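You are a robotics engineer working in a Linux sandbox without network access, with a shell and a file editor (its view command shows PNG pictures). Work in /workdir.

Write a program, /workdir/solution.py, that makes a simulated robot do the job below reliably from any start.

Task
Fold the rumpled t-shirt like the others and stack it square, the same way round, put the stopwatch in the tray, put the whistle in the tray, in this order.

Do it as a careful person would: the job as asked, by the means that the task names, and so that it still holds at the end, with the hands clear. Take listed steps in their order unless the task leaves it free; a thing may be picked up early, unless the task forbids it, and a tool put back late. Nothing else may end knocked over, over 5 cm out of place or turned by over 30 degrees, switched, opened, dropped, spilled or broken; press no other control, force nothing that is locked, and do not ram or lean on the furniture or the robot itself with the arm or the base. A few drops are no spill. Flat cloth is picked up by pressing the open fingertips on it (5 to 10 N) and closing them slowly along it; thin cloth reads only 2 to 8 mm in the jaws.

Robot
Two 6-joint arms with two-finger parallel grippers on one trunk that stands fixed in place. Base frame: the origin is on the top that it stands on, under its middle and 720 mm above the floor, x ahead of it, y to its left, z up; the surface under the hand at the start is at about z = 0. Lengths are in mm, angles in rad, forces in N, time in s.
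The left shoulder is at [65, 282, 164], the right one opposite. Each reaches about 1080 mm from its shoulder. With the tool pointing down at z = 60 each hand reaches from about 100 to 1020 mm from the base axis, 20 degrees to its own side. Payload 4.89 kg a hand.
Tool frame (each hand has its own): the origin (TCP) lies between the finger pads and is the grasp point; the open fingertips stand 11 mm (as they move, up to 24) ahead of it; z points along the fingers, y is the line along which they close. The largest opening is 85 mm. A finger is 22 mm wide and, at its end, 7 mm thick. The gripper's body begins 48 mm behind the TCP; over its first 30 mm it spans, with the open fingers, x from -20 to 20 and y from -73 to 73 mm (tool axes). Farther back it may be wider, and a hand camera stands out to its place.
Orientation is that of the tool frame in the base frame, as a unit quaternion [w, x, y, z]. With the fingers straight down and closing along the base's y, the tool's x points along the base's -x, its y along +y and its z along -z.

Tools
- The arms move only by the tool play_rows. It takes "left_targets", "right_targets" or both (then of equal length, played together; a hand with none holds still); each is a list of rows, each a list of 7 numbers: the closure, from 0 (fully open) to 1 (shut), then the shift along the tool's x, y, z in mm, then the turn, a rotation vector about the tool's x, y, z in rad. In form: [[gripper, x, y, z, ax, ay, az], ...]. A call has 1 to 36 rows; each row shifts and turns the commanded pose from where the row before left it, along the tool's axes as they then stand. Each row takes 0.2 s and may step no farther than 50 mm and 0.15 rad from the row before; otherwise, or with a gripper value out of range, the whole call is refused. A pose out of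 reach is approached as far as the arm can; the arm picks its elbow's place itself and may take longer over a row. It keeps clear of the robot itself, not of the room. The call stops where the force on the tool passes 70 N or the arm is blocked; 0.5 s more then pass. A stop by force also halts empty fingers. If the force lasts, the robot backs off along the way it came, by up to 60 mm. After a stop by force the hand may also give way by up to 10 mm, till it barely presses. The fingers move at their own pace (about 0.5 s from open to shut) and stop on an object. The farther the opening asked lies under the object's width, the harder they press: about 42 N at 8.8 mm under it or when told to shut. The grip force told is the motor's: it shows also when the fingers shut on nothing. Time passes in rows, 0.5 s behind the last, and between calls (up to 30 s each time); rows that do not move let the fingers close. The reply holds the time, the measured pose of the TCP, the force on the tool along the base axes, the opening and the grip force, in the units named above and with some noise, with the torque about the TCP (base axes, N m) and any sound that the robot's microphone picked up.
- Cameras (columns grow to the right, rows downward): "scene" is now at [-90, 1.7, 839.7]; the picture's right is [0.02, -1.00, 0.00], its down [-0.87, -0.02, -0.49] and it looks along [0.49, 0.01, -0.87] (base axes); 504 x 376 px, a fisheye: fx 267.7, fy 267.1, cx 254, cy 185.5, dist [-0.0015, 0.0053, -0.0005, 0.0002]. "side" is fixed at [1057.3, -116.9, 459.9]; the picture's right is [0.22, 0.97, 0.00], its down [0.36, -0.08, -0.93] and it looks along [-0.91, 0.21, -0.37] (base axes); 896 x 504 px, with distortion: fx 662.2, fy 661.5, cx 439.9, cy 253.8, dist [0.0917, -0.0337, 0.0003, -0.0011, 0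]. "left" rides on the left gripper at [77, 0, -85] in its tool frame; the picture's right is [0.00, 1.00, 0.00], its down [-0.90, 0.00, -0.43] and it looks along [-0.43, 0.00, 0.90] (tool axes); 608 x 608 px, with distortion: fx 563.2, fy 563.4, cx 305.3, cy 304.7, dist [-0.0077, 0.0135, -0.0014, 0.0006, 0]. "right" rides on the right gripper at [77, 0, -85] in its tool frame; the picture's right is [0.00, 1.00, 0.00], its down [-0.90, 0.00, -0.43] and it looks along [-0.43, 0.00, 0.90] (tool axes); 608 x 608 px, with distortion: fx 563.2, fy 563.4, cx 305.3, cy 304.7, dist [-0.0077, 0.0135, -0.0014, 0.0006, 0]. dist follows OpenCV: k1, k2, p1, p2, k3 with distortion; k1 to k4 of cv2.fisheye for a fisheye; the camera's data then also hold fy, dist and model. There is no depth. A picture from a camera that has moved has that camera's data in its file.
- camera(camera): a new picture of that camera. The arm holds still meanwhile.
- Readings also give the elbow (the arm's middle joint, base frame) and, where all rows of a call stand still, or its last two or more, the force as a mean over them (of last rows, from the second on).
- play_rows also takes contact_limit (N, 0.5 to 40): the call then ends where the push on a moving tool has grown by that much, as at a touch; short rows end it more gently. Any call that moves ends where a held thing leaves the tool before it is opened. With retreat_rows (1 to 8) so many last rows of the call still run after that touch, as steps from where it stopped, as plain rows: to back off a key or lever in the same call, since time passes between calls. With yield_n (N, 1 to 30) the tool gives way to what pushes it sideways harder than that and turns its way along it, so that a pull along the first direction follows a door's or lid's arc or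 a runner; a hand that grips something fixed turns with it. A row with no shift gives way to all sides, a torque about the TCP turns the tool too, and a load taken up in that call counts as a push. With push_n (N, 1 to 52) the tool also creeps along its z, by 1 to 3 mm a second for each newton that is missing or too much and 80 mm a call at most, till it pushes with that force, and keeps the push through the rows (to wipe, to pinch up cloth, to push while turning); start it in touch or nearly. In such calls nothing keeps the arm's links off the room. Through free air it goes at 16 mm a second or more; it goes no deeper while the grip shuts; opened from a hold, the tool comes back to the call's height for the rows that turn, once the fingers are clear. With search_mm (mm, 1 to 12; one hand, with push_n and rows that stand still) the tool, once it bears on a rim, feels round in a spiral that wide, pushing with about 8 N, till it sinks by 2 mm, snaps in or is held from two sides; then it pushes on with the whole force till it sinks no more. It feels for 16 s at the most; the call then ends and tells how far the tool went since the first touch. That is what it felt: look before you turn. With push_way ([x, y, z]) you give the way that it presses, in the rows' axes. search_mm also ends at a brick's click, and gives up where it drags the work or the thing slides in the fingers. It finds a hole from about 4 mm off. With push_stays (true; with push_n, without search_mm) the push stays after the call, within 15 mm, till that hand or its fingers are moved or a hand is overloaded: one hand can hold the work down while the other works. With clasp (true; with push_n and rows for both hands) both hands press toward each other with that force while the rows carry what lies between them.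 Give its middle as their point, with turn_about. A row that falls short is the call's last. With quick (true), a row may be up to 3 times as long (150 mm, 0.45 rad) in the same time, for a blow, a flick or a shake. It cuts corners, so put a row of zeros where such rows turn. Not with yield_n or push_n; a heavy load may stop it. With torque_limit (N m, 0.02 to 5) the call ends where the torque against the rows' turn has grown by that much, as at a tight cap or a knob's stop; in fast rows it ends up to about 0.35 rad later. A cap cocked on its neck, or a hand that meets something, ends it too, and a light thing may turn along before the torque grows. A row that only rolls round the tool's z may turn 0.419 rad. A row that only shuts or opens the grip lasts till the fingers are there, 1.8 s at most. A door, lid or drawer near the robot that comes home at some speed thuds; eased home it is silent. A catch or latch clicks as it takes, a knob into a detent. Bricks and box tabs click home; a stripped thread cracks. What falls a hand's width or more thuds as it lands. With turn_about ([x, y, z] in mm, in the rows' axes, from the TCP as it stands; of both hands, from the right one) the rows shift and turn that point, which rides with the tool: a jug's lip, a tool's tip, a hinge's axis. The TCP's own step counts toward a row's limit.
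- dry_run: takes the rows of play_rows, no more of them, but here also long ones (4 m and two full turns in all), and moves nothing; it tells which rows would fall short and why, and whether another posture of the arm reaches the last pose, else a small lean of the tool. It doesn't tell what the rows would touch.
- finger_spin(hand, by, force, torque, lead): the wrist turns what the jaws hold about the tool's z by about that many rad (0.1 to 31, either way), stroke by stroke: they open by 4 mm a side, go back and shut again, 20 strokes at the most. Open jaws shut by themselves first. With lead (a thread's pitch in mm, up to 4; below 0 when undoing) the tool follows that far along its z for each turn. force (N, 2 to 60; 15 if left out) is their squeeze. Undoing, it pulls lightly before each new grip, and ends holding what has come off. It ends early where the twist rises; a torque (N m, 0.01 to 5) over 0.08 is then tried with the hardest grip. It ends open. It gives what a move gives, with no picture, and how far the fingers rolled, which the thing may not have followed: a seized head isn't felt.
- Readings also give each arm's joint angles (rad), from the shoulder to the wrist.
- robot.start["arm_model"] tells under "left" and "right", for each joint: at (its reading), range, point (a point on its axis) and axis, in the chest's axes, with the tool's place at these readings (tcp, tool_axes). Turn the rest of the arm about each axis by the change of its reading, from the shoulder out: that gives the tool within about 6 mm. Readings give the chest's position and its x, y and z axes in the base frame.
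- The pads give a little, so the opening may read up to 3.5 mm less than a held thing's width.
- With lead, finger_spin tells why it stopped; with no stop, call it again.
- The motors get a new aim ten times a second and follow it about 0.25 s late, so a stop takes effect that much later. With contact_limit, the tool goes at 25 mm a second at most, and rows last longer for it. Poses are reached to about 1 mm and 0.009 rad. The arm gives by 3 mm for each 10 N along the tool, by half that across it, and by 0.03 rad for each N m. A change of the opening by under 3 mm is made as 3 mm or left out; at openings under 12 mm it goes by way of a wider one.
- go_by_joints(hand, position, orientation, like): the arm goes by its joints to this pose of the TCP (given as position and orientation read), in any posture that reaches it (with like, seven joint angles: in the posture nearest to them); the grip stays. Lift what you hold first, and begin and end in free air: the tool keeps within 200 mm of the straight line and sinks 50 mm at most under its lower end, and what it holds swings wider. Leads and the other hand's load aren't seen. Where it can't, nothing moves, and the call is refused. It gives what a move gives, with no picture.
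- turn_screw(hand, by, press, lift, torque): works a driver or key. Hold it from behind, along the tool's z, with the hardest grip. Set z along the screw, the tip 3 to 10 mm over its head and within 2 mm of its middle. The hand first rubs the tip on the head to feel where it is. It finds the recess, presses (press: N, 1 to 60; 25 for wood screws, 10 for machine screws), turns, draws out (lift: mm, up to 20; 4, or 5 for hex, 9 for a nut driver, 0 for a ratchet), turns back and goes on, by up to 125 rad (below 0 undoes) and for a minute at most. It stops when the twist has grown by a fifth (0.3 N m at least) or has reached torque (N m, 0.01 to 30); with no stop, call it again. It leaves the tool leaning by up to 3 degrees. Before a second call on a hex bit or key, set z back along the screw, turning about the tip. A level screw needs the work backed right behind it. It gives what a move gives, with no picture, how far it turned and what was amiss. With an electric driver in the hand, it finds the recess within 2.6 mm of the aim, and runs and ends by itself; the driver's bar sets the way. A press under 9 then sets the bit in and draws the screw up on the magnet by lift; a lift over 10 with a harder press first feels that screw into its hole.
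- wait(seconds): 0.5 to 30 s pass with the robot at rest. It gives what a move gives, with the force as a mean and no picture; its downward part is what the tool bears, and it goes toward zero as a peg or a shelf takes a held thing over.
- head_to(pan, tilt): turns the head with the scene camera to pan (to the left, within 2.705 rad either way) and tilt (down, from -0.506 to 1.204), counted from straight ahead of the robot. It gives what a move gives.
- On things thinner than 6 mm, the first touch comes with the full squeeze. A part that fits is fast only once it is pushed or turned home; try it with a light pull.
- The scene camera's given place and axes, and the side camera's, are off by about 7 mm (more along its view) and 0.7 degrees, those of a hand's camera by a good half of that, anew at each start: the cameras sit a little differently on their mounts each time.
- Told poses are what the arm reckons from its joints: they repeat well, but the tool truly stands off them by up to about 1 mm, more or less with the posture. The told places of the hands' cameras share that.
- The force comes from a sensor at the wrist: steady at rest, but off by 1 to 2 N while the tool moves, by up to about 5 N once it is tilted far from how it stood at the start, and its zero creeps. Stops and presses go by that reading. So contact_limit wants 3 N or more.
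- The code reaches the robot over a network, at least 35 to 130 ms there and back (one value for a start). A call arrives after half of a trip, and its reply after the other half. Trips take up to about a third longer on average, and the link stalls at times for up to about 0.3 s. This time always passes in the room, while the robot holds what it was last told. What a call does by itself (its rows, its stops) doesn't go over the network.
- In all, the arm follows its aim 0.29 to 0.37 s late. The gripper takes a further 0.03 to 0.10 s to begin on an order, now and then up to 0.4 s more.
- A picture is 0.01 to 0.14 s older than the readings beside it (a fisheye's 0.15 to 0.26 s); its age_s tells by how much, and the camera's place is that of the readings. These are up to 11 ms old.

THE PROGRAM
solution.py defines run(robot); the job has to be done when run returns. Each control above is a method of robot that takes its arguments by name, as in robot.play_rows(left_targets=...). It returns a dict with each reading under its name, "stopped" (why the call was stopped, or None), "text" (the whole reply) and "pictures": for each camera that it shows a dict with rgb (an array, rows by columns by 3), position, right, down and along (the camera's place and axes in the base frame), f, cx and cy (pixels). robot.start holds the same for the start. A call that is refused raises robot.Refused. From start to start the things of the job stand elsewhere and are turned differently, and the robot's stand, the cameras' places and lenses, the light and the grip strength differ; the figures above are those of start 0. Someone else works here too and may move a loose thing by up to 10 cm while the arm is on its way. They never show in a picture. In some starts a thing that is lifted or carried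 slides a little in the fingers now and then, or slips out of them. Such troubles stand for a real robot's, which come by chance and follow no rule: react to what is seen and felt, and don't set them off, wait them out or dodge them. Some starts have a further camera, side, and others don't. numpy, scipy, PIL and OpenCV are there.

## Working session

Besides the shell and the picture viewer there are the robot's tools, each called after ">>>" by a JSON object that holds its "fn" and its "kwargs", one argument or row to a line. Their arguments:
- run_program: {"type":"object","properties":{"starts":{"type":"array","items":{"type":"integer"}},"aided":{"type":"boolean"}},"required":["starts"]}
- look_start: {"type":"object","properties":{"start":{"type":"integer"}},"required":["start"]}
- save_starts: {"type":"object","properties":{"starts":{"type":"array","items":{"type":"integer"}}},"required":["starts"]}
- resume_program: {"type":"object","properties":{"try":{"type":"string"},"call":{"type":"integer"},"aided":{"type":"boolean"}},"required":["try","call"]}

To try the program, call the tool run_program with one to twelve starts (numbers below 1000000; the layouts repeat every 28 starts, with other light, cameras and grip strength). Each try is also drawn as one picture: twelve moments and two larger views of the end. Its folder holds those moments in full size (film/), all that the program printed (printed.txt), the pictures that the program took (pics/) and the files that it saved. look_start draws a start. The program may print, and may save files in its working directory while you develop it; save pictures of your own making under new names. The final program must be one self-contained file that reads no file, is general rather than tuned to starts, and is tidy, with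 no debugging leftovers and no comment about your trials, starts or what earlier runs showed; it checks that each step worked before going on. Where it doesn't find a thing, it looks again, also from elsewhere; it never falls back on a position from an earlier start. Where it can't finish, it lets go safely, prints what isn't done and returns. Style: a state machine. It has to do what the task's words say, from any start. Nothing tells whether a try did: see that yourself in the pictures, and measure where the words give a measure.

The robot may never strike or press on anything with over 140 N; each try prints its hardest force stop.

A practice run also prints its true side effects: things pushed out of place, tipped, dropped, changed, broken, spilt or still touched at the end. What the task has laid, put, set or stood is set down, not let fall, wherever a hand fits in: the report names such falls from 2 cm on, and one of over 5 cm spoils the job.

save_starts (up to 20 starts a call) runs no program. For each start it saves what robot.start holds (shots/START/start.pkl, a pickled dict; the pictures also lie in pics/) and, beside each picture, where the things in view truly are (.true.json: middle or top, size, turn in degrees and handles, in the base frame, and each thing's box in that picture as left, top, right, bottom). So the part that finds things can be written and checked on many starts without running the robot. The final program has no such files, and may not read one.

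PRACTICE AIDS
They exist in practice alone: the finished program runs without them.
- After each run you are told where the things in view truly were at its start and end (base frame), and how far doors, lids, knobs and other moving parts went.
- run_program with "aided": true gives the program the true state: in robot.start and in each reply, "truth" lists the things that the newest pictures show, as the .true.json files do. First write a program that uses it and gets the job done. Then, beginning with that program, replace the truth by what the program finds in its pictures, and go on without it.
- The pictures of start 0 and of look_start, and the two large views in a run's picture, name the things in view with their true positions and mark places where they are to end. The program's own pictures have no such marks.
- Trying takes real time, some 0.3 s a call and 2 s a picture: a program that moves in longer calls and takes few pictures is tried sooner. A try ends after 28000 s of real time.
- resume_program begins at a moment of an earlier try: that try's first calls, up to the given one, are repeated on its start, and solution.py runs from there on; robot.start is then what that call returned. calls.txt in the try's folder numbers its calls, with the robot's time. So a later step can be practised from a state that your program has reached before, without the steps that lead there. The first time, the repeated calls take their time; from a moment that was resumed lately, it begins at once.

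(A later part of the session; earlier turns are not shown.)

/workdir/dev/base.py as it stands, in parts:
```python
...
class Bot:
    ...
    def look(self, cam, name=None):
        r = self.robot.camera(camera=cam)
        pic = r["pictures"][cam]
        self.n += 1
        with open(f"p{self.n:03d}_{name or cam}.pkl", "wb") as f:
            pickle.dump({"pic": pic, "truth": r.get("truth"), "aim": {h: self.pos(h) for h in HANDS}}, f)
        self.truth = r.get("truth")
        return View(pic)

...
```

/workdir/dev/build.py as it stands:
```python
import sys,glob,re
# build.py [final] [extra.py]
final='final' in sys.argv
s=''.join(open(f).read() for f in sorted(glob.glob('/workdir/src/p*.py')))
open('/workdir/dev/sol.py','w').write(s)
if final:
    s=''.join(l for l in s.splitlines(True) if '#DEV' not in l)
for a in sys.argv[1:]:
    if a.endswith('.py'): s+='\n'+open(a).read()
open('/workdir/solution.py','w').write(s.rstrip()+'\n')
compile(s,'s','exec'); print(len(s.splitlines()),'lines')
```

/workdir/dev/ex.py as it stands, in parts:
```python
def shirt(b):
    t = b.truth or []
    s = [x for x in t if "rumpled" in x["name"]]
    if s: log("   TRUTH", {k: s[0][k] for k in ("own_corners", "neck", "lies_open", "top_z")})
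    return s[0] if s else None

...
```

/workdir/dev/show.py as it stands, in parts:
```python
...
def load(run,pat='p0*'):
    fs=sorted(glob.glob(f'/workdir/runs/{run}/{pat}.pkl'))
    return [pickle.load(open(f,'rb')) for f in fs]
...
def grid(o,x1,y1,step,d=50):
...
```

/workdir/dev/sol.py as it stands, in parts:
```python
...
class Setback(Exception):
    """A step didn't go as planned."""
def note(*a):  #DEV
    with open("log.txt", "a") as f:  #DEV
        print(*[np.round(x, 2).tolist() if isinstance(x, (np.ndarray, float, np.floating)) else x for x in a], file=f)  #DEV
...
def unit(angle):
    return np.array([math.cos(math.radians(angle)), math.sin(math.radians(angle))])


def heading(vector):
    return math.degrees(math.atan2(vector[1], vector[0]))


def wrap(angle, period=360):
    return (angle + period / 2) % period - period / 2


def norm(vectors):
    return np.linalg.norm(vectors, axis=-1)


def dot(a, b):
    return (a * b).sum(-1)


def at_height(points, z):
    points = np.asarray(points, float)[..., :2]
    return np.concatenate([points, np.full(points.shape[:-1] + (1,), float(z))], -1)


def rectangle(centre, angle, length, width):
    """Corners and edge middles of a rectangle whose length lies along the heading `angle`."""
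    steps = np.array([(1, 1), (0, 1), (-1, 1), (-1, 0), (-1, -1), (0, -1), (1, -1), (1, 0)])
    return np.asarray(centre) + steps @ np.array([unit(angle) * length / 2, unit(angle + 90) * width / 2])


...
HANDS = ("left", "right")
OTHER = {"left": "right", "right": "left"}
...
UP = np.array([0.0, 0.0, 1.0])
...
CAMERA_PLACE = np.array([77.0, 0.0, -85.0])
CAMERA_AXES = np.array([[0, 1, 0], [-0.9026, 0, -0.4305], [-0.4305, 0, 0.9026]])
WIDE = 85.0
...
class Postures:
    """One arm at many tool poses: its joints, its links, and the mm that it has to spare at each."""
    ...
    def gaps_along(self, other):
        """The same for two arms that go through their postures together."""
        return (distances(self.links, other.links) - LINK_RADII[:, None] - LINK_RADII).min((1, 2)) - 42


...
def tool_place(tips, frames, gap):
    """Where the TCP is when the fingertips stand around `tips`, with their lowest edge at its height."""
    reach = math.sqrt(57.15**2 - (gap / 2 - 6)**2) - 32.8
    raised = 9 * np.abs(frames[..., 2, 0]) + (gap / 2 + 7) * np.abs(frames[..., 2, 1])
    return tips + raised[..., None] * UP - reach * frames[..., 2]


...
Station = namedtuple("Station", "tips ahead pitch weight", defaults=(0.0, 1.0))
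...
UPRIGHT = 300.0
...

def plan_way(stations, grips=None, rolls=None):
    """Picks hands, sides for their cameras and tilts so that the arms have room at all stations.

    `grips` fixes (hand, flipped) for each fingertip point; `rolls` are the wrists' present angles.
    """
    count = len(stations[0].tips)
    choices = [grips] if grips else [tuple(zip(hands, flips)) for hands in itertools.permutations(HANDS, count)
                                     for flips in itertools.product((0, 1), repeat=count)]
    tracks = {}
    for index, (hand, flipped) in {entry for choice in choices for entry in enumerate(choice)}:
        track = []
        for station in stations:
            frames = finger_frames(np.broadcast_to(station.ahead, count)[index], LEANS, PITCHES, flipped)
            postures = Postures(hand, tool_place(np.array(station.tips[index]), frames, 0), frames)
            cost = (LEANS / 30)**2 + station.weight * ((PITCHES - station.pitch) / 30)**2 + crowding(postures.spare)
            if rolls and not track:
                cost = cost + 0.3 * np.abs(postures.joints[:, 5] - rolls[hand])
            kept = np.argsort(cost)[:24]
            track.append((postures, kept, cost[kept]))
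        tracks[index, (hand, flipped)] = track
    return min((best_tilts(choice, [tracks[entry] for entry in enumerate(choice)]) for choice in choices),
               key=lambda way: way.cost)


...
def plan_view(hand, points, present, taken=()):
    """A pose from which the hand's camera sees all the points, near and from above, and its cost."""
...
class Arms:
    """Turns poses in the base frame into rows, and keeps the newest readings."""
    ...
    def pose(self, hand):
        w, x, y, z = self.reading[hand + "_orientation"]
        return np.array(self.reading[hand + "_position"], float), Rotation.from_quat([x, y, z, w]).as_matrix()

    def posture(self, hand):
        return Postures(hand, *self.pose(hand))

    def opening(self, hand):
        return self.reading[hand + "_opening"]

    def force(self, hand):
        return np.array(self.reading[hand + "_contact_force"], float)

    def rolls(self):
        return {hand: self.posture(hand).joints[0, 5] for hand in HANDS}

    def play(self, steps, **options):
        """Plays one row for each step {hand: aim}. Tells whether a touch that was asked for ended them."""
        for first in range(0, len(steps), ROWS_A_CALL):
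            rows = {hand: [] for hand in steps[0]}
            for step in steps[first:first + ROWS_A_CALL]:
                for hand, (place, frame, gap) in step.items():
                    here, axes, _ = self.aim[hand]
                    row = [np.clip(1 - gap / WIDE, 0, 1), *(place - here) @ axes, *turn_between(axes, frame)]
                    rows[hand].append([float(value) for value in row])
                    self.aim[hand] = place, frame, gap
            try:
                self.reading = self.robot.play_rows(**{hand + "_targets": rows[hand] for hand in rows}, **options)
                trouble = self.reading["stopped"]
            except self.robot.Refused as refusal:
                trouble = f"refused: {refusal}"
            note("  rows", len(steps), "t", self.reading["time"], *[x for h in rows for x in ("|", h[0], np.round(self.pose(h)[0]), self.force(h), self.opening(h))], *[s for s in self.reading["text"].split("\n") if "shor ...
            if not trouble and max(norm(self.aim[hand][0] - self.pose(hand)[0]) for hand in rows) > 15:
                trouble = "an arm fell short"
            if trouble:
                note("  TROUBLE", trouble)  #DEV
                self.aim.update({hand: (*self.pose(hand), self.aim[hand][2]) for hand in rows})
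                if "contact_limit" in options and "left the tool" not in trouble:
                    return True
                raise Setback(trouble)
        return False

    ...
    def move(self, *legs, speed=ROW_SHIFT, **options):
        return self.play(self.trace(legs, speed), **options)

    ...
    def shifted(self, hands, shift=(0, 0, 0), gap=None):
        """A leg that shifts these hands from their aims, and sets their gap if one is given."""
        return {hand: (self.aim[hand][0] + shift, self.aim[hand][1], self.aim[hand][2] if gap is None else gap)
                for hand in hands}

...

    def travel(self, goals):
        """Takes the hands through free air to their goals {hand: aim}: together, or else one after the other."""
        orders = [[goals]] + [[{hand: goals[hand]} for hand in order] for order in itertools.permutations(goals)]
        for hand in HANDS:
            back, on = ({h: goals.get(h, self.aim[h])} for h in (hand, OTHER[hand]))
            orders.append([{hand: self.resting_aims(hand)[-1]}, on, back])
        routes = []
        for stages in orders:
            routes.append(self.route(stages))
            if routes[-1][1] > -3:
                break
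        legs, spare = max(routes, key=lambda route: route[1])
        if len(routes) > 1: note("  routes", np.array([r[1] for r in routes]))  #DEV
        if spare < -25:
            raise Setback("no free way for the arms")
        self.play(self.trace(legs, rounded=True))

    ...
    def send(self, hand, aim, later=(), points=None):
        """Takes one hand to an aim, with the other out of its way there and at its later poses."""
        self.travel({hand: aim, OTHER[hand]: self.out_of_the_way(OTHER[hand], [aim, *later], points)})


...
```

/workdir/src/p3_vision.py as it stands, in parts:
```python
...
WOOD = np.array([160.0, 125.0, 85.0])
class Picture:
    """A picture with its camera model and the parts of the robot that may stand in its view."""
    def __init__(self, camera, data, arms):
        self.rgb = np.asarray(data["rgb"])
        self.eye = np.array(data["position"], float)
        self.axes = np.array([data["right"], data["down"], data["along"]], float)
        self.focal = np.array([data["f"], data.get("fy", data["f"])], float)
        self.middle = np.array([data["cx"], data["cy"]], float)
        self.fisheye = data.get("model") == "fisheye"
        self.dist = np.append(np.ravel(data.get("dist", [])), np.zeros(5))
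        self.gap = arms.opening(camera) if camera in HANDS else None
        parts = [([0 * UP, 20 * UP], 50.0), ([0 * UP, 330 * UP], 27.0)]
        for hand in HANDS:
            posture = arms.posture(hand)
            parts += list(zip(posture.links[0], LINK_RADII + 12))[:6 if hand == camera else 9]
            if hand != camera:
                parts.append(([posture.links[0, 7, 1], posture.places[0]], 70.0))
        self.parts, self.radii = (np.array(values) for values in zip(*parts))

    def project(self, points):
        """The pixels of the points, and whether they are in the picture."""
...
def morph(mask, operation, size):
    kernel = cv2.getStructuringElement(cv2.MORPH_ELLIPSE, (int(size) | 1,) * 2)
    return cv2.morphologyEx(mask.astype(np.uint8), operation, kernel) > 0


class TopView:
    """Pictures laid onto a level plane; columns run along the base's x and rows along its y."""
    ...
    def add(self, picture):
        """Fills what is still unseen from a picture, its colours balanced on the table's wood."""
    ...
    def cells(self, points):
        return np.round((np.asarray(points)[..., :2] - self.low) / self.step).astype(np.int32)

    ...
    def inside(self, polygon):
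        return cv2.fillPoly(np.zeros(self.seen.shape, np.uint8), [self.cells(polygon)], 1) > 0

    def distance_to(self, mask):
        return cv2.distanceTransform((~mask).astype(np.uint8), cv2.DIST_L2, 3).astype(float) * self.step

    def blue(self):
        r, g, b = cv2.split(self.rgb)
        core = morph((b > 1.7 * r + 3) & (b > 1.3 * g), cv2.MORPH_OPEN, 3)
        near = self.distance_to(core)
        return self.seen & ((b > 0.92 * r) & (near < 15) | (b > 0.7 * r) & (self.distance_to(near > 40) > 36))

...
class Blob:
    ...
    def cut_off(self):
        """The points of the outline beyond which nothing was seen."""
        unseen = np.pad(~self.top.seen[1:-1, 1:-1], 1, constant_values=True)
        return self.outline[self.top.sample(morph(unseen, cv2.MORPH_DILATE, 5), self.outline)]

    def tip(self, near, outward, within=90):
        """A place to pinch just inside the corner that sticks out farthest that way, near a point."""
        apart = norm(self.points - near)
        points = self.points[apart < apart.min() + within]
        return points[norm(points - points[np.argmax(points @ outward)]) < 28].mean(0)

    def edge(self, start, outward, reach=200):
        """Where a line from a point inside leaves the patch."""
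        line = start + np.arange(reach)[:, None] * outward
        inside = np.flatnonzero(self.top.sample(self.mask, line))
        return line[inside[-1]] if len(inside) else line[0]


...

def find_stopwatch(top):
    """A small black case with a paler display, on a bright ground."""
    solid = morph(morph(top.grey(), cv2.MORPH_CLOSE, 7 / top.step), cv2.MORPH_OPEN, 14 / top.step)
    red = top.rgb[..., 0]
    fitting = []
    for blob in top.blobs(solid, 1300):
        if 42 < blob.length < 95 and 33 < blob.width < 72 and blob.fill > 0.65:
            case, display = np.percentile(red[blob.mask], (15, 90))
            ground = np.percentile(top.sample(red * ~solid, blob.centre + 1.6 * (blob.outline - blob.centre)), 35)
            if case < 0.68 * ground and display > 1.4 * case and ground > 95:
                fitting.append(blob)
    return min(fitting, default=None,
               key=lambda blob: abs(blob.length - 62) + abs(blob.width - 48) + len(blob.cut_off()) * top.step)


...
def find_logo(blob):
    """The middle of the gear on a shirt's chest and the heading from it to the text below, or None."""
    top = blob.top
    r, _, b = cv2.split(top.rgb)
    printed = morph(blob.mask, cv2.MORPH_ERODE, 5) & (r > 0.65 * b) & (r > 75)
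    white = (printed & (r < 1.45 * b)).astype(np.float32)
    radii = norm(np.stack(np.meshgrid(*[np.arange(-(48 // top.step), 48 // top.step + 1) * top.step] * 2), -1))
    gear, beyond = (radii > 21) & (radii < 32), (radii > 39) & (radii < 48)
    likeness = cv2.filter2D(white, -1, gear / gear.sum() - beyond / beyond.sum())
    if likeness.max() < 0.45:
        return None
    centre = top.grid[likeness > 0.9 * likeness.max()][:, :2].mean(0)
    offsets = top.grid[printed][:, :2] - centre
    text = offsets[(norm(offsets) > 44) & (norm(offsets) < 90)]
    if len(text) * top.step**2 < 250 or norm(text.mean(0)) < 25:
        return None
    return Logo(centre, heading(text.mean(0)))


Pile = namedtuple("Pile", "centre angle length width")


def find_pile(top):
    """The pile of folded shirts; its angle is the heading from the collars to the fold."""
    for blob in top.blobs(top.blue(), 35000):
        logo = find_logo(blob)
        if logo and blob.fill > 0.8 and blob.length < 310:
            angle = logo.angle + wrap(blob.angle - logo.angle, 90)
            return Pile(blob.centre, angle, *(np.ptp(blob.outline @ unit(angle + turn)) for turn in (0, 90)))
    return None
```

```bash
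cd /workdir && python3 - <<'E'
p='src/p3_vision.py'; s=open(p).read()
a=s.index("Pile = namedtuple")
s=s[:a]+'''def find_pile(top):
    """The pile of folded shirts, its angle set to the heading from the collars to the print on the chest."""
    for blob in top.blobs(top.blue(), 30000):
        chest = top.grid[blob.printed()][:, :2]
        if len(chest) * top.step**2 > 2200 and blob.fill > 0.72 and blob.length < 320:
            toward = heading(chest.mean(0) - blob.centre)
            blob.angle = toward + wrap(blob.angle - toward, 90)
            return blob
    return None

'''
s=s.replace("    printed = morph(blob.mask, cv2.MORPH_ERODE, 5) & (r > 0.65 * b) & (r > 75)\n","    printed = blob.printed()\n")
s=s.replace("    def tip(self,","""    def printed(self):
        r, _, b = cv2.split(self.top.rgb)
        return morph(self.mask, cv2.MORPH_ERODE, 5) & (r > 0.65 * b) & (r > 75)

    def tip(self,""")
open(p,'w').write(s)
p='src/p1_kin.py'; s=open(p).read()
a=s.index("def plan_way"); b=s.index("    tracks = {}")
s=s[:a]+'''def plan_way(stations, rolls, holding):
    """Picks hands, sides for their cameras and tilts so that the arms have room at all stations.

    `rolls` are the wrists' present angles; `holding` maps a fingertip point's index to a grip
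    (hand, flipped) that is given already.
    """
    count = len(stations[0].tips)
    choices = [tuple(zip(hands, flips)) for hands in itertools.permutations(HANDS, count)
               for flips in itertools.product((0, 1), repeat=count)]
    choices = [choice for choice in choices if all(choice[i][:len(grip)] == grip for i, grip in holding.items())]
'''+s[b:]
open(p,'w').write(s)
E
cat > src/p4_shirt.py <<'E'

# ---------------------------------------------------------------- the shirt's pattern

# Pattern points are (down from the collar's tips, to the left of the middle line).
HALF_PATTERN = [(20, 0), (15, 35), (0, 57), (54, 147), (134, 269), (221, 214), (212, 175), (465, 175), (465, 0)]
PATTERN = np.array(HALF_PATTERN + [(v, -u) for v, u in HALF_PATTERN[-2:0:-1]], np.float32)
SHIRT_LENGTH, HALF_BODY, HALF_SPREAD = 465.0, 175.0, 269.0
GEAR = np.array([140.0, 0.0])
FOLD = 108.0


def resample(outline, spacing):
    """Evenly spaced points on a closed outline, and its outward normals there."""
    if cv2.contourArea(outline.astype(np.float32), True) < 0:
        outline = outline[::-1]
    closed = np.vstack([outline, outline[:1]])
    run = np.append(0, np.cumsum(norm(np.diff(closed, axis=0))))
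    points = np.stack([np.interp(np.arange(0, run[-1], spacing), run, column) for column in closed.T], 1)
    along = np.roll(points, -1, 0) - np.roll(points, 1, 0)
    return points, along[:, ::-1] * [1, -1] / (norm(along)[:, None] + 1e-9)


RIM, RIM_NORMALS = resample(PATTERN, 4)
RIM_TREE = cKDTree(np.hstack([RIM, 20 * RIM_NORMALS]))


class Placement(namedtuple("Placement", "origin angle")):
    """Where the pattern lies: the middle between the collar's tips, and the heading to the hem."""

    @property
    def axes(self):
        return np.array([unit(self.angle), unit(self.angle + 90)])

    def world(self, points):
        return self.origin + np.asarray(points) @ self.axes

    def pattern(self, points):
        return (np.asarray(points) - self.origin) @ self.axes.T

    @staticmethod
    def putting(point, place, angle):
        return Placement(place - Placement(0, angle).world(point), angle)


class Shirt:
    """The loose shirt as seen from above, with the pattern fitted to those parts of it that lie flat."""

    def __init__(self, blob):
        self.blob = blob
        self.logo = find_logo(blob)
        self.rim, self.normals = resample(blob.outline, 7)
        if self.logo:
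            starts = [Placement.putting(GEAR, self.logo.centre, self.logo.angle)]
        else:
            starts = [Placement.putting(middle, blob.points.mean(0), angle) for angle in range(0, 360, 20)
                      for middle in ((230, 0), (180, 50), (180, -50), (260, 70), (260, -70))]
        spreads = (20, 15, 12, 10, 8, 8) if self.logo else (60, 45, 35, 25, 20, 15, 12, 10, 8, 8)
        self.placement = max((self.fitted(start, spreads) for start in starts), key=self.agreement)
        self.match = self.agreement(self.placement)

    def nearest(self, placement):
        local = placement.pattern(self.rim)
        return local, *RIM_TREE.query(np.hstack([local, 20 * self.normals @ placement.axes.T]))

    def fitted(self, placement, spreads, around=None):
        """The placement drawn onto the outline; with `around`, mainly onto its part near that pattern point."""
        for spread in spreads:
            local, apart, index = self.nearest(placement)
            goals, normals, weights = RIM[index], RIM_NORMALS[index], np.exp(-0.5 * (apart / (spread + 5))**2)
            if self.logo:
                local = np.vstack([local, placement.pattern([self.logo.centre] * 2)])
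                goals, normals = np.vstack([goals, GEAR, GEAR]), np.vstack([normals, np.eye(2)])
                weights = np.append(weights, [15, 15])
            pivot = GEAR if around is None else np.array(around)
            if around is not None:
                weights = weights * np.exp(-0.5 * (norm(goals - pivot) / 110)**2)
            arm = (local - pivot) / 100
            slopes = np.column_stack([normals, arm[:, 0] * normals[:, 1] - arm[:, 1] * normals[:, 0]])
            step = np.linalg.solve(slopes.T * weights @ slopes + np.eye(3), slopes.T * weights @ dot(local - goals, normals))
            placement = Placement.putting(pivot, placement.world(pivot + step[:2]), placement.angle + math.degrees(step[2] / 100))
        return placement

    def agreement(self, placement):
        """The share of the pattern's outline that the shirt's follows, less what sticks out of it."""
        local, apart, _ = self.nearest(placement)
        outside = sum(cv2.pointPolygonTest(PATTERN, tuple(point), True) < -25 for point in local)
        return (np.exp(-0.5 * (apart / 14)**2).sum() - outside) * 7 / (4 * len(RIM))

    def near(self, point):
        return self.fitted(self.placement, (25, 18, 12, 8, 8), point)

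    def place(self, point):
        return self.near(point).world(point)

    def flatness(self, point, radius=80):
        """The share of the pattern's outline around a point that the shirt's follows."""
        wanted = self.near(point).world(RIM[norm(RIM - point) < radius])
        return np.mean(cKDTree(self.rim).query(wanted)[0] < 11)

    def end_of_line(self, across, at_hem, inset=15):
        """A place to pinch, just inside the shoulder or the hem, so far to the left of the middle line."""
        local = self.near((440 if at_hem else 60, across))
        outward = local.axes[0] * (1 if at_hem else -1)
        return self.blob.edge(local.world((380 if at_hem else 120, across)), outward, 120) - inset * outward

E
cat > src/p5_job.py <<'E'

# ---------------------------------------------------------------- the job

TABLE_LOW, TABLE_HIGH = np.array([-70.0, -800.0]), np.array([700.0, 800.0])
PILE_TOP = 41.0
Item = namedtuple("Item", "name finder height width length")
ITEMS = (Item("stopwatch", find_stopwatch, 20.0, 46.0, 64.0), Item("whistle", find_whistle, 18.0, 20.0, 45.0))


def pair(centre, z, ahead, span, pitch=0.0, weight=1.0):
    """A station for two hands abreast, the first on the left as seen toward `ahead`."""
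    aside = unit(ahead + 90) * span / 2
    return Station(at_height([centre + aside, centre - aside], z), ahead, pitch, weight)


def abreast(points, toward):
    """The middle of two points, the heading square to their line that is nearest to `toward`, and their span."""
    return np.mean(points, 0), toward + wrap(heading(points[0] - points[1]) + 90 - toward, 180), norm(points[0] - points[1])


class Senses:
    """Takes the cameras where they can see, and finds things with them."""

    def __init__(self, robot, arms):
        self.robot, self.arms = robot, arms
        self.count = 0  #DEV

    def picture(self, camera):
        reply = self.robot.camera(camera=camera)
        picture = Picture(camera, reply["pictures"][camera], self.arms)
        self.count += 1  #DEV
        self.truth = reply.get("truth")  #DEV
        note("  picture", self.count, camera, np.round(picture.eye))  #DEV
        pickle.dump({"vars": vars(picture), "truth": self.truth}, open(f"p{self.count:03d}_{STATE[0]}_{camera}.pkl", "wb"))  #DEV
        return picture

    def peek(self):  #DEV
        if "side" in self.robot.start["pictures"] or FORCE_SIDE:  #DEV
            try: self.picture("side")  #DEV
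            except Exception: pass  #DEV
#DEV
    def overview(self):
        pan, tilt = self.arms.reading["head pan, tilt"]
        if abs(pan) > 0.05 or abs(tilt - 1.1) > 0.05:
            self.arms.reading = self.robot.head_to(pan=0.0, tilt=1.1)
        return TopView(TABLE_LOW, TABLE_HIGH, 3.0, 15).add(self.picture("scene"))

    def view(self, points, z, top=None, hands=HANDS):
        """A top view of the plane around the points by a hand's camera, or one more picture added to `top`."""
        points = at_height(points, z)
        plans = {hand: plan_view(hand, points, self.arms.posture(hand), top.eyes if top else ()) for hand in hands}
        hand = min(hands, key=lambda name: plans[name][1])
        if len(hands) == 1:
            self.arms.travel({hand: (*plans[hand][0], WIDE)}, alone=True)
        else:
            self.arms.send(hand, (*plans[hand][0], WIDE), points=points)
        low, high = points.min(0)[:2], points.max(0)[:2]
        margin, step = (150, 1.0) if (high - low).max() < 240 else (300, 2.0)
        return (top or TopView(low - margin, high + margin, step, z)).add(self.picture(hand))

    def sightings(self, finder, z, hint, side):
        """Places where a thing may be: where it last was, where the head sees it, where a hand's camera does."""
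        if hint is not None:
            yield hint
        thing = finder(self.overview())
        if thing:
            yield thing.centre
        for x, y in ((380, 480), (330, 180), (220, -30), (200, 280), (220, 640), (500, 200), (430, -250), (430, -600)):
            thing = finder(self.view(rectangle((x, y * side), 0, 330, 380), z))
            if thing:
                yield thing.centre

    def locate(self, name, finder, size, z, hint=None, side=1):
        """A thing as seen whole and from close by."""
        for place in self.sightings(finder, z, hint, side):
            top = None
            for _ in range(3):
                top = self.view(rectangle(place, 0, size, size), z, top)
                thing = finder(top)
                if thing is None:
                    break
                near = norm(thing.centre - place) < 60
                if near and len(thing.cut_off()) < 0.08 * len(thing.outline):
                    note("  found", name, thing.centre, thing.angle, thing.length, thing.width)  #DEV
                    return thing
                place, top = thing.centre, top if near else None
        raise Setback(f"the {name} wasn't found")


class Cloth:
    """Pinching, stretching and letting go of cloth."""

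    def __init__(self, arms):
        self.arms = arms

    def plan(self, stations, holding=None):
        t0 = time.process_time()  #DEV
        way = plan_way(stations, self.arms.rolls(), holding or {})
        note("  plan", way.grips, "spare", float(way.spare), "cost", way.cost, "cpu", time.process_time() - t0)  #DEV
        return way

    def pinch(self, way, station, gap, only=None):
        """Presses the open fingertips on the cloth at the way's first station and closes them along it."""
        arms = self.arms
        if way.spare < -20:
            raise Setback("the arms have no room to take the shirt there")
        tips = {hand: tip for (hand, _), tip in zip(way.grips, station.tips) if only in (None, hand)}

        def at(height, width):
            frames = {hand: way.poses[0][hand][1] for hand in tips}
            return {hand: (tool_place(tips[hand] + height * UP, frame, width), frame, width) for hand, frame in frames.items()}

        if len(way.grips) == 1:
            (hand, aim), = at(85, gap).items()
            arms.send(hand, aim, [poses[hand] for poses in way.poses])
        else:
            arms.travel(at(60, gap), alone=bool(only))
        unloaded = {hand: arms.force(hand)[2] for hand in tips}
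        arms.move(at(14, gap), at(5, gap), at(0, gap))
        for _ in range(4):
            missing = {hand: 7.5 - arms.force(hand)[2] + unloaded[hand] for hand in tips}
            if max(map(abs, missing.values())) < 3.5:
                break
            tips = {hand: tips[hand] - np.clip(0.35 * missing[hand], -8, 3) * UP for hand in tips}
            arms.move(at(0, gap))
        arms.move(*(at(0.4 * k, gap * (1 - k / 5)) for k in range(1, 6)), at(2.5, 0), at(3, 0))
        self.check_hold(tips)

    def check_hold(self, hands):
        if min(self.arms.opening(hand) for hand in hands) < 0.8:
            raise Setback("a hand has no cloth in it")

    def carry(self, poses, **pace):
        self.arms.carry(poses, **pace)
        self.check_hold(poses[0])

    def stretch(self, way, ahead, most):
        """Draws the hands apart till the cloth between them begins to pull; tells by how much."""
        hands, apart = [hand for hand, _ in way.grips], at_height(unit(ahead + 90), 0)
        pulls = []
        for drawn in range(0, int(most) + 1, 20):
            if drawn:
                self.arms.move({**self.arms.shifted(hands[:1], 10 * apart), **self.arms.shifted(hands[1:], -10 * apart)})
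            self.check_hold(hands)
            pulls.append((self.arms.force(hands[1]) - self.arms.force(hands[0])) @ apart / 2)
            if pulls[-1] > min(pulls) + 1.1:
                break
        note("  stretch", drawn, np.array(pulls))  #DEV
        return drawn

    def release(self, hands, ahead, reach=30):
        """Opens a little and draws the fingers off the cloth, forward and up."""
        forward = at_height(unit(ahead), 0)
        self.arms.move(*(self.arms.shifted(hands, far * forward + high * UP, 26)
                         for far, high in ((4, 4), (8, 6), (reach, 16), (reach, 64))))


class Job:
    """A state machine: each state does one step, checks it and names the state that follows."""

    def __init__(self, robot):
        self.arms = Arms(robot)
        self.senses = Senses(robot, self.arms)
        self.cloth = Cloth(self.arms)
        self.pile = self.shirt = self.shirt_area = None
        self.side, self.lane = -1, 0.0
        self.near, self.far = 280.0, 650.0

    # -------- finding the shirt

    def survey(self):
        self.pile = self.senses.locate("pile", find_pile, 300, 30)
        top = self.senses.overview()
        heap = self.loose_cloth(top)
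        if heap is None:
            raise Setback("the shirt wasn't found")
        self.side = 1 if heap.centre[1] > self.pile.centre[1] else -1
        things = [self.pile] + [finder(top) for finder in (find_tray, find_stopwatch, find_whistle)]
        points = np.vstack([thing.outline for thing in things if thing and self.side * (thing.centre - heap.centre)[1] < 0])
        self.lane = self.side * (np.max(self.side * points[points[:, 0] > 215, 1], initial=-270) + 40 + SHIRT_LENGTH / 2)
        self.shirt_area = rectangle(heap.centre, heap.angle, heap.length + 40, heap.width + 40)
        note("  lane", self.lane)  #DEV
        return "inspect"

    def loose_cloth(self, top):
        off_pile = top.distance_to(top.inside(self.pile.outline)) > 14
        blobs = top.blobs(morph(top.blue() & off_pile, cv2.MORPH_OPEN, 5 / top.step), 6000)
        return blobs[0] if blobs else None

    def look_at_shirt(self, z=5):
        top = self.senses.view(self.shirt_area, z)
        blob = self.loose_cloth(top)
        if blob is None:
            raise Setback("the shirt isn't where it was")
        for _ in range(2):
            hidden = blob.cut_off()
            if len(hidden) * top.step < 25:
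                break
            self.senses.view(rectangle((hidden.min(0) + hidden.max(0)) / 2, 0, *(np.ptp(hidden, axis=0) + 200)), z, top)
            blob = self.loose_cloth(top)
        self.shirt_area = rectangle(blob.centre, blob.angle, blob.length + 30, blob.width + 30)
        self.shirt = Shirt(blob)
        draw(self.shirt, self.senses)  #DEV
        return self.shirt

    def inspect(self):
        shirt = self.look_at_shirt()
        if shirt.blob.area < 60000 or shirt.match < (0.15 if shirt.logo else 0.25):
            return "hang_out"
        far = 1 if shirt.placement.axes[1, 0] > 0 else -1
        flat = [shirt.flatness((down, far * across)) for down, across in ((20, 30), (60, 130), (330, 175), (465, 110))]
        note("  flat", np.array(flat))  #DEV
        return "tuck_far" if shirt.logo and min(flat) > 0.7 and abs(shirt.placement.axes[1, 0]) > 0.7 else "spread"

    # -------- opening it out

    def hang_out(self):
        """Hangs the shirt by its outermost tip, takes the lowest corner too, and lays it down between the two."""
        blob, cloth = self.shirt.blob, self.cloth
        middle = blob.points.mean(0)
        outermost = blob.outline[np.argmax(norm(blob.outline - middle))]
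        outward = heading(outermost - middle)
        tip, across = blob.tip(outermost, unit(outward)), wrap(outward + 90, 180)
        first, index = ("left", 0) if self.side > 0 else ("right", 1)
        x, y = (self.near + self.far) / 2, self.lane - self.side * 220
        end = (x, y + self.side * 430, 170)
        stations = [Station([(*tip, 0)], across, 0, UPRIGHT), Station([(*middle, 260)], across * 0.6)]
        stations += [Station([tips], 0) for tips in ((x, y, 660), (x, y, 580), (x, y + self.side * 215, 375), end)]
        way = cloth.plan(stations, {0: (first,)})
        cloth.pinch(way, stations[0], 70)
        cloth.carry(way.poses[1:3], speed=48, sway=2)
        self.senses.peek()  #DEV
        cloth.carry(way.poses[3:])

        tail = self.loose_cloth(self.senses.view(rectangle((x, y + self.side * 80), 0, 220, 280), 8, hands=[OTHER[first]]))
        if tail is None:
            raise Setback("the shirt's end didn't come down on the table")
        tip = tail.tip((x, y), np.array([0, -self.side]), 300)
        stations = [Station([end, (*tip, 0)][::self.side], 0, 0, UPRIGHT), pair(np.array([x - 40, self.lane]), 270, 0, 400),
                    pair(np.array([self.near + 20, self.lane]), 390, 0, 400)]
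        way = cloth.plan(stations + self.laying(self.far - 20, 0, 330, 480), {index: way.grips[0]})
        cloth.pinch(way, stations[0], 50, only=OTHER[first])
        cloth.carry(way.poses[1:])
        span = 390 + cloth.stretch(way, 0, 140)
        self.lay(way, self.far - 20, 0, 330, span)
        return "inspect"

    def laying(self, end, ahead, depth, span, pitch=0.0):
        """Stations that lay hanging cloth down along the lane's x, the hands ending at x = `end`."""
        return [pair(np.array([end, self.lane]) - back * unit(ahead), z, ahead, span, pitch, weight)
                for back, z, weight in ((depth + 10, depth + 10, 0.3), (depth / 2, depth / 2, 0.5), (22, 22, 2), (0, 8, 4))]

    def lay(self, way, end, ahead, depth, span, pitch=0.0):
        self.senses.peek()  #DEV
        way = self.cloth.plan(self.laying(end, ahead, depth, span, pitch), dict(enumerate(way.grips)))
        self.cloth.carry(way.poses, speed=36, sway=3)
        self.senses.peek()  #DEV
        self.cloth.release(HANDS, ahead)
        self.shirt_area = rectangle(np.array([end, self.lane]) - unit(ahead) * (depth / 2 - 10), 0, depth + 70, max(span, 480) + 70)

    def lift(self, points, toward, ahead, end, depth, span, gap):
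        """Stations from a pinch at two points to the cloth hanging where its laying begins."""
        centre, start, apart = abreast(points, toward)
        goal, turn = np.array([end, self.lane]) - (depth - 10) * unit(ahead), wrap(ahead - start)
        return [pair(centre, 0, start, apart, 0, UPRIGHT)] + [
            pair(centre + (goal - centre) * share, (depth + 40) * rise, start + turn * share, apart + (span - apart) * rise, 0, 0.3)
            for share, rise in ((0.15, 0.3), (0.45, 0.65), (0.75, 0.9), (1, 1))]

    def spread(self):
        """Hangs the shirt by the shoulder and the hem's corner of one side and lays it out, chest up."""
        shirt, cloth = self.shirt, self.cloth
        side = max((1, -1), key=lambda s: sum(shirt.flatness((down, s * across), 90) for down, across in ((54, 147), (330, 175), (465, 175))))
        corner = shirt.placement.world((SHIRT_LENGTH, side * HALF_BODY))
        points = [shirt.end_of_line(side * 140, False), shirt.blob.tip(corner, unit(shirt.placement.angle + side * 35))]
        toward = shirt.placement.angle + side * (90 if shirt.logo else -90)
        options = []
        for ahead, end, dislike in ((180, self.near, 0), (0, self.far + 20, 25)):
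            if abs(wrap(ahead - toward)) < 125:
                stations = self.lift(points, toward, ahead, end, 410, 350, 45)
                way = cloth.plan(stations + self.laying(end, ahead, 410, 400))
                options.append((way.cost + dislike, way, stations, ahead, end))
        _, way, stations, ahead, end = min(options, key=lambda option: option[0])
        note("  spread", np.array(points), "toward", toward, "ahead", ahead)  #DEV
        cloth.pinch(way, stations[0], 45)
        cloth.carry(way.poses[1:])
        self.lay(way, end, ahead, 410, 350 + cloth.stretch(way, ahead, 100))
        return "inspect"

    # -------- folding it

    def tuck_far(self):
        """Hangs the shirt by the far fold line and lays it down with that side and sleeve underneath."""
        shirt, cloth = self.shirt, self.cloth
        side = 1 if shirt.placement.axes[1, 0] > 0 else -1
        points = [shirt.end_of_line(side * FOLD, at_hem) for at_hem in (False, True)]
        span, depth = norm(points[0] - points[1]) + 22, FOLD + HALF_SPREAD - 10
        stations = self.lift(points, 0, 0, self.far - 10, depth, span, 36)
        way = cloth.plan(stations + self.laying(self.far - 10, 0, depth, span, -30))
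        note("  tuck", np.array(points))  #DEV
        cloth.pinch(way, stations[0], 32)
        cloth.carry(way.poses[1:])
        self.lay(way, self.far - 10, 0, depth, span, -30)
        self.look_at_shirt()
        return "tuck_near"

    def tuck_near(self):
        """Peels the shirt up by the near fold line till that sleeve hangs, and lays it back on the sleeve."""
        shirt, cloth = self.shirt, self.cloth
        side = -1 if shirt.placement.axes[1, 0] > 0 else 1
        points = [shirt.end_of_line(side * FOLD, at_hem) for at_hem in (False, True)]
        centre, ahead, span = abreast(points, 180)
        stations = [pair(centre, 0, ahead, span, 0, UPRIGHT)]
        stations += [pair(centre - back * unit(ahead), z, ahead, span + taut, pitch, weight) for back, z, taut, pitch, weight in
                     ((80, 100, 15, 0, 1), (190, 195, 22, 0, 1), (95, 100, 22, -15, 1), (25, 24, 22, -30, 2), (2, 10, 8, -30, 4))]
        way = cloth.plan(stations)
        note("  tuck", np.array(points))  #DEV
        cloth.pinch(way, stations[0], 32)
        cloth.carry(way.poses[1:3], speed=34, sway=3)
        self.senses.peek()  #DEV
        cloth.carry(way.poses[3:], speed=28, sway=2)
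        self.senses.peek()  #DEV
        cloth.release(HANDS, ahead)
        self.shirt_area = rectangle(centre - FOLD * unit(ahead), ahead, 300, 540)
        self.look_at_shirt(8)
        return "stack"

    def stack(self):
        """Hangs the folded strip by its middle and lays it on the pile, the hem's half underneath."""
        shirt, cloth, pile = self.shirt, self.cloth, self.pile
        blob = shirt.blob
        start = shirt.placement.angle + wrap(blob.angle - shirt.placement.angle, 180)
        centre, span = blob.centre + 4 * unit(start), blob.width - 50
        turn, hang = wrap(pile.angle - start), pile.centre - 130 * unit(pile.angle)
        stations = [pair(centre, 2, start, span, 0, UPRIGHT)]
        stations += [pair(centre + (hang - centre) * share, z, start + turn * turned, span + 8, 0, 0.5)
                     for share, turned, z in ((0.02, 0, 130), (0.12, 0.2, 290), (0.55, 0.65, 305), (1, 1, 300))]
        stations += [pair(pile.centre + far * unit(pile.angle), PILE_TOP + z, pile.angle, span + 8, pitch, weight)
                     for far, z, pitch, weight in ((-130, 230, 0, 0.5), (0, 112, -15, 1), (90, 28, -40, 2), (112, 16, -40, 4))]
        way = cloth.plan(stations)
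        cloth.pinch(way, stations[0], 44)
        cloth.carry(way.poses[1:5], speed=36, sway=4)
        self.senses.peek()  #DEV
        cloth.carry(way.poses[5:], speed=26, sway=2)
        self.senses.peek()  #DEV
        cloth.release(HANDS, pile.angle)
        self.senses.view(rectangle(pile.centre, pile.angle, 320, 300), 55)
        note("  TRUTH", [t for t in self.senses.truth or [] if "shirt" in t["name"]])  #DEV
        self.senses.peek()  #DEV
        return "done"


def run(robot):
    job = Job(robot)
    state = "survey"
    for _ in range(14):
        STATE[0] = state  #DEV
        note("STATE", state, job.arms.reading["time"])  #DEV
        if state == "done":
            break
        try:
            state = getattr(job, state)()
        except Setback as setback:
            note("SETBACK", setback)  #DEV
            break
#DEV
#DEV
STATE = [""]  #DEV
FORCE_SIDE = False  #DEV
def draw(shirt, senses):  #DEV
    top = shirt.blob.top  #DEV
    im = np.ascontiguousarray(np.clip(top.rgb[..., ::-1] * 1.25, 0, 255).astype(np.uint8))  #DEV
    cv2.polylines(im, [top.cells(shirt.placement.world(PATTERN))], True, (0, 255, 0) if shirt.logo else (0, 0, 255))  #DEV
    c = top.cells(shirt.blob.centre)  #DEV
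    im = cv2.getRectSubPix(im, (280, 320), (float(c[0]), float(c[1])))  #DEV
    cv2.imwrite(f"d{senses.count:03d}_{STATE[0]}.png", im.transpose(1, 0, 2)[::-1, ::-1])  #DEV
    t = [t for t in senses.truth or [] if "rumpled" in t["name"]]  #DEV
    note("  SHIRT area", int(shirt.blob.area), "box", shirt.blob.centre, shirt.blob.length, shirt.blob.width, "match", shirt.match, "logo", bool(shirt.logo), shirt.placement.origin, shirt.placement.angle, *[(x["neck"], x["top_z"], x["lies_open"]) for x in t])  #DEV
E
python3 - <<'E'
p='/workdir/src/p2_arms.py'; s=open(p).read()
s=s.replace('''    def travel(self, goals):
        """Takes the hands through free air to their goals {hand: aim}: together, or else one after the other."""''','''    def travel(self, goals, alone=False):
        """Takes hands through free air to their goals {hand: aim}: together, or else one after the other.

        Unless they go `alone`, either arm may swing aside to let the other pass.
        """''')
s=s.replace("        for hand in HANDS:\n            back, on","        for hand in () if alone else HANDS:\n            back, on")
open(p,'w').write(s)
E
python3 dev/build.py
cat > dev/fake.py <<'E'
"""A kinematic stand-in for the robot, to catch slips of the pen offline."""
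import sys; sys.path.insert(0,'/workdir/dev')
from sol import *
import sol
class Fake:
    class Refused(Exception): pass
    def __init__(s,start):
        s.start=pickle.load(open(f'/workdir/shots/{start}/start.pkl','rb')); s.r=dict(s.start); s.r['stopped']=None; s.r['text']=''
        s.scene=Picture('scene',s.start['pictures']['scene'],Arms(s)); s.worst=200
    def play_rows(s,**k):
        r=dict(s.r); P={}
        n=len(k.get('left_targets') or k['right_targets']); assert n<=36
        for h in HANDS:
            p=np.array(r[h+'_position']); w,x,y,z=r[h+'_orientation']; R=Rotation.from_quat([x,y,z,w]); P[h]=[]
            for row in k.get(h+'_targets',[[None,0,0,0,0,0,0]]*n):
                assert norm(row[1:4])<=50 and norm(row[4:])<=0.15,row
                p=p+R.apply(row[1:4]); R=R*Rotation.from_rotvec(row[4:]); P[h].append((p,R.as_matrix()))
                if row[0] is not None: r[h+'_opening']=max(4,85*(1-row[0]))
            x,y,z,w=R.as_quat(); r[h+'_position']=p; r[h+'_orientation']=[w,x,y,z]
            low=p[2]-tool_place(np.zeros(3),R.as_matrix(),r[h+'_opening'])[2]
            r[h+'_contact_force']=[0,0,max(0,(2-low)*3.3)]
        a,b=(Postures(h,[x[0] for x in P[h]],[x[1] for x in P[h]]) for h in HANDS)
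        w=[a.spare.min(),b.spare.min(),a.gaps_along(b).min()]
        if min(w)<0: note('   TIGHT',np.array(w))
        r['time']=round(r['time']+0.2*n+0.7,1); s.r=r; return r
    def head_to(s,pan,tilt):
        s.r=dict(s.r); s.r['head pan, tilt']=[pan,tilt]; return s.r
    def camera(s,camera):
        d=dict(s.start['pictures'][camera])
        if camera in HANDS:
            w,x,y,z=s.r[camera+'_orientation']; M=Rotation.from_quat([x,y,z,w]).as_matrix()
            d['position']=np.array(s.r[camera+'_position'])+M@CAMERA_PLACE; A=CAMERA_AXES@M.T
            d['right'],d['down'],d['along']=A
            u,v=np.meshgrid(np.arange(608),np.arange(608))
            ray=np.stack([(u-d['cx'])/d['f'],(v-d['cy'])/d['f'],u*0+1],-1)@A
            pts=d['position']+ray*((15-d['position'][2])/np.minimum(ray[...,2:],-.01))
            d['rgb']=cv2.remap(s.scene.rgb,s.scene.project(pts)[0],None,1)
        return {**s.r,'pictures':{camera:d}}
def fake_shirt(job,place,clip=(-999,999)):
    top=TopView((0,-900),(900,900),2.0,5); top.seen[:]=True; top.rgb[:]=WOOD
    q=place.pattern(top.grid[...,:2]); m=top.inside(place.world(PATTERN))&(q[...,1]>clip[0])&(q[...,1]<clip[1])
    top.rgb[m]=(30,65,125); d=norm(q-GEAR); top.rgb[(d>20)&(d<35)]=200; top.rgb[(abs(q[...,0]-190)<8)&(abs(q[...,1])<48)]=200
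    job.shirt=Shirt(top.blobs(top.blue(),6000)[0]); return job.shirt
if __name__=='__main__':
    import os; os.makedirs('/tmp/f',exist_ok=True); os.chdir('/tmp/f'); os.system('rm -f *')
    for st in sys.argv[1:]:
        note('=====',st)
        j=Job(Fake(int(st)))
        def go(s):
            STATE[0]=s; note('STATE',s,j.arms.reading['time']); note(' ->',getattr(j,s)())
        def pretend(c,a,clip=(-999,999)):
            def f(z=5):
                j.senses.view(j.shirt_area,z); return fake_shirt(j,Placement.putting((232,0),np.array(c),a),clip)
            j.look_at_shirt=f
        try:
            go('survey'); go('inspect'); go('hang_out')
            pretend((535,j.lane-10),53); go('inspect'); go('spread')
            pretend((j.near+130,j.lane),90); go('inspect')
            pretend((j.far-108,j.lane),90,(-108,999)); go('tuck_far')
            pretend((j.far-108,j.lane),90,(-108,108)); go('tuck_near'); go('stack')
        except Setback as e: note('SETBACK',e)
E
time python3 dev/fake.py 0 23 7 && grep -v "rows\|picture" /tmp/f/log.txt | cut -c1-170
```

```text
1131 lines
===== 0
STATE survey 0.0
  found pile [493.38, 162.97] 14.04 249.87 211.07
  lane -235.5
 -> inspect
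STATE inspect 2.3
  SHIRT area 36268 box [386.52, -323.4] 232.28 217.46 match 0.19 logo False [42.91, -128.22] 320.1
 -> hang_out
STATE hang_out 4.0
  plan (('right', 1),) spare 23.07 cost 2.37 cpu 0.01
  plan (('left', 1), ('right', 1)) spare 22.34 cost 0.0 cpu 0.17
  stretch 140 [0.0, 0.0, 0.0, 0.0, 0.0, 0.0, 0.0, 0.0]
  plan (('left', 1), ('right', 1)) spare 31.61 cost 0.26 cpu 0.05
 -> inspect
STATE inspect 47.7
  flat [1.0, 1.0, 1.0, 1.0]
 -> tuck_far
STATE spread 50.6
  plan (('right', 0), ('left', 0)) spare 25.38 cost 3.24 cpu 0.86
  spread [[322.53, -294.71], [538.06, 29.94]] toward 143.03 ahead 180
  stretch 100 [0.0, 0.0, 0.0, 0.0, 0.0, 0.0]
  plan (('right', 0), ('left', 0)) spare 29.32 cost 2.05 cpu 0.05
 -> inspect
STATE inspect 78.1
  flat [1.0, 1.0, 1.0, 1.0]
 -> tuck_far
STATE tuck_far 81.6
  plan (('left', 1), ('right', 1)) spare 59.37 cost 0.89 cpu 0.84
  tuck [[518.31, -423.82], [517.04, -16.01]]
  plan (('left', 1), ('right', 1)) spare 59.37 cost 0.15 cpu 0.05
 -> tuck_near
STATE tuck_near 107.1
  plan (('right', 0), ('left', 0)) spare 32.71 cost 2.0 cpu 0.56
  tuck [[433.56, -423.77], [435.07, -16.97]]
 -> stack
STATE stack 123.4
  plan (('left', 1), ('right', 1)) spare 27.93 cost 5.91 cpu 0.83
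   TIGHT [102.15, -32.0, 40.51]
   TIGHT [149.57, -4.97, 7.37]
  TRUTH []
 -> done
===== 23
STATE survey 0.0
  found pile [491.35, 53.93] 14.93 246.39 212.0
  lane -342.0
 -> inspect
STATE inspect 1.7
  SHIRT area 36376 box [381.7, -219.3] 234.37 214.59 match 0.19 logo False [149.26, -505.34] 38.31
 -> hang_out
STATE hang_out 3.8
  plan (('right', 1),) spare 25.98 cost 1.51 cpu 0.01
  plan (('left', 1), ('right', 1)) spare 62.55 cost 0.05 cpu 0.16
  stretch 140 [0.0, 0.0, 0.0, 0.0, 0.0, 0.0, 0.0, 0.0]
  plan (('left', 1), ('right', 1)) spare 60.06 cost 0.29 cpu 0.05
 -> inspect
STATE inspect 48.9
  flat [1.0, 1.0, 1.0, 1.0]
 -> tuck_far
STATE spread 51.8
  plan (('right', 0), ('left', 0)) spare 20.88 cost 3.4 cpu 0.82
  spread [[322.51, -400.98], [538.06, -76.06]] toward 142.95 ahead 180
  stretch 100 [0.0, 0.0, 0.0, 0.0, 0.0, 0.0]
  plan (('right', 0), ('left', 0)) spare 30.72 cost 1.4 cpu 0.05
 -> inspect
STATE inspect 79.5
  flat [1.0, 1.0, 1.0, 1.0]
 -> tuck_far
STATE tuck_far 83.2
  plan (('left', 1), ('right', 1)) spare 43.01 cost 1.42 cpu 0.83
  tuck [[518.25, -529.08], [517.04, -122.01]]
  plan (('left', 1), ('right', 1)) spare 43.01 cost 0.77 cpu 0.05
 -> tuck_near
STATE tuck_near 108.7
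  plan (('right', 0), ('left', 0)) spare 20.44 cost 1.2 cpu 0.56
  tuck [[433.65, -529.04], [435.07, -122.97]]
 -> stack
STATE stack 124.8
  plan (('left', 1), ('right', 1)) spare 18.62 cost 6.22 cpu 0.83
   TIGHT [102.15, -32.0, 38.05]
   TIGHT [141.49, -4.53, 41.92]
  TRUTH []
 -> done
===== 7
STATE survey 0.0
  found pile [510.49, 380.69] -26.57 247.97 232.76
  lane -20.01
 -> inspect
STATE inspect 4.5
  SHIRT area 38608 box [417.39, 5.99] 239.47 225.5 match 0.19 logo False [25.2, -0.57] 351.01
 -> hang_out
STATE hang_out 6.2
  plan (('right', 1),) spare 20.07 cost 6.72 cpu 0.01
  plan (('left', 1), ('right', 1)) spare 84.03 cost 0.28 cpu 0.16
  stretch 140 [0.0, 0.0, 0.0, 0.0, 0.0, 0.0, 0.0, 0.0]
  plan (('left', 1), ('right', 1)) spare 92.03 cost 0.08 cpu 0.05
 -> inspect
STATE inspect 50.1
  flat [1.0, 1.0, 1.0, 1.0]
 -> tuck_far
STATE spread 53.0
  plan (('right', 0), ('left', 0)) spare 22.07 cost 0.43 cpu 0.8
  spread [[322.51, -78.98], [538.06, 245.94]] toward 142.95 ahead 180
  stretch 100 [0.0, 0.0, 0.0, 0.0, 0.0, 0.0]
  plan (('right', 0), ('left', 0)) spare 20.85 cost 0.03 cpu 0.05
 -> inspect
STATE inspect 80.3
  flat [1.0, 1.0, 1.0, 1.0]
 -> tuck_far
STATE tuck_far 83.8
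  plan (('left', 1), ('right', 1)) spare 79.59 cost 0.84 cpu 0.82
  tuck [[518.22, -207.22], [517.03, 197.09]]
  plan (('left', 1), ('right', 1)) spare 79.59 cost 0.05 cpu 0.05
 -> tuck_near
STATE tuck_near 109.3
  plan (('right', 0), ('left', 0)) spare 41.26 cost 0.57 cpu 0.55
  tuck [[434.0, -207.34], [435.13, 197.04]]
 -> stack
STATE stack 125.4
  plan (('left', 1), ('right', 0)) spare 41.17 cost 5.89 cpu 0.8
  TRUTH []
 -> done
real	0m18.613s
user	0m18.257s
sys	0m0.539s
```

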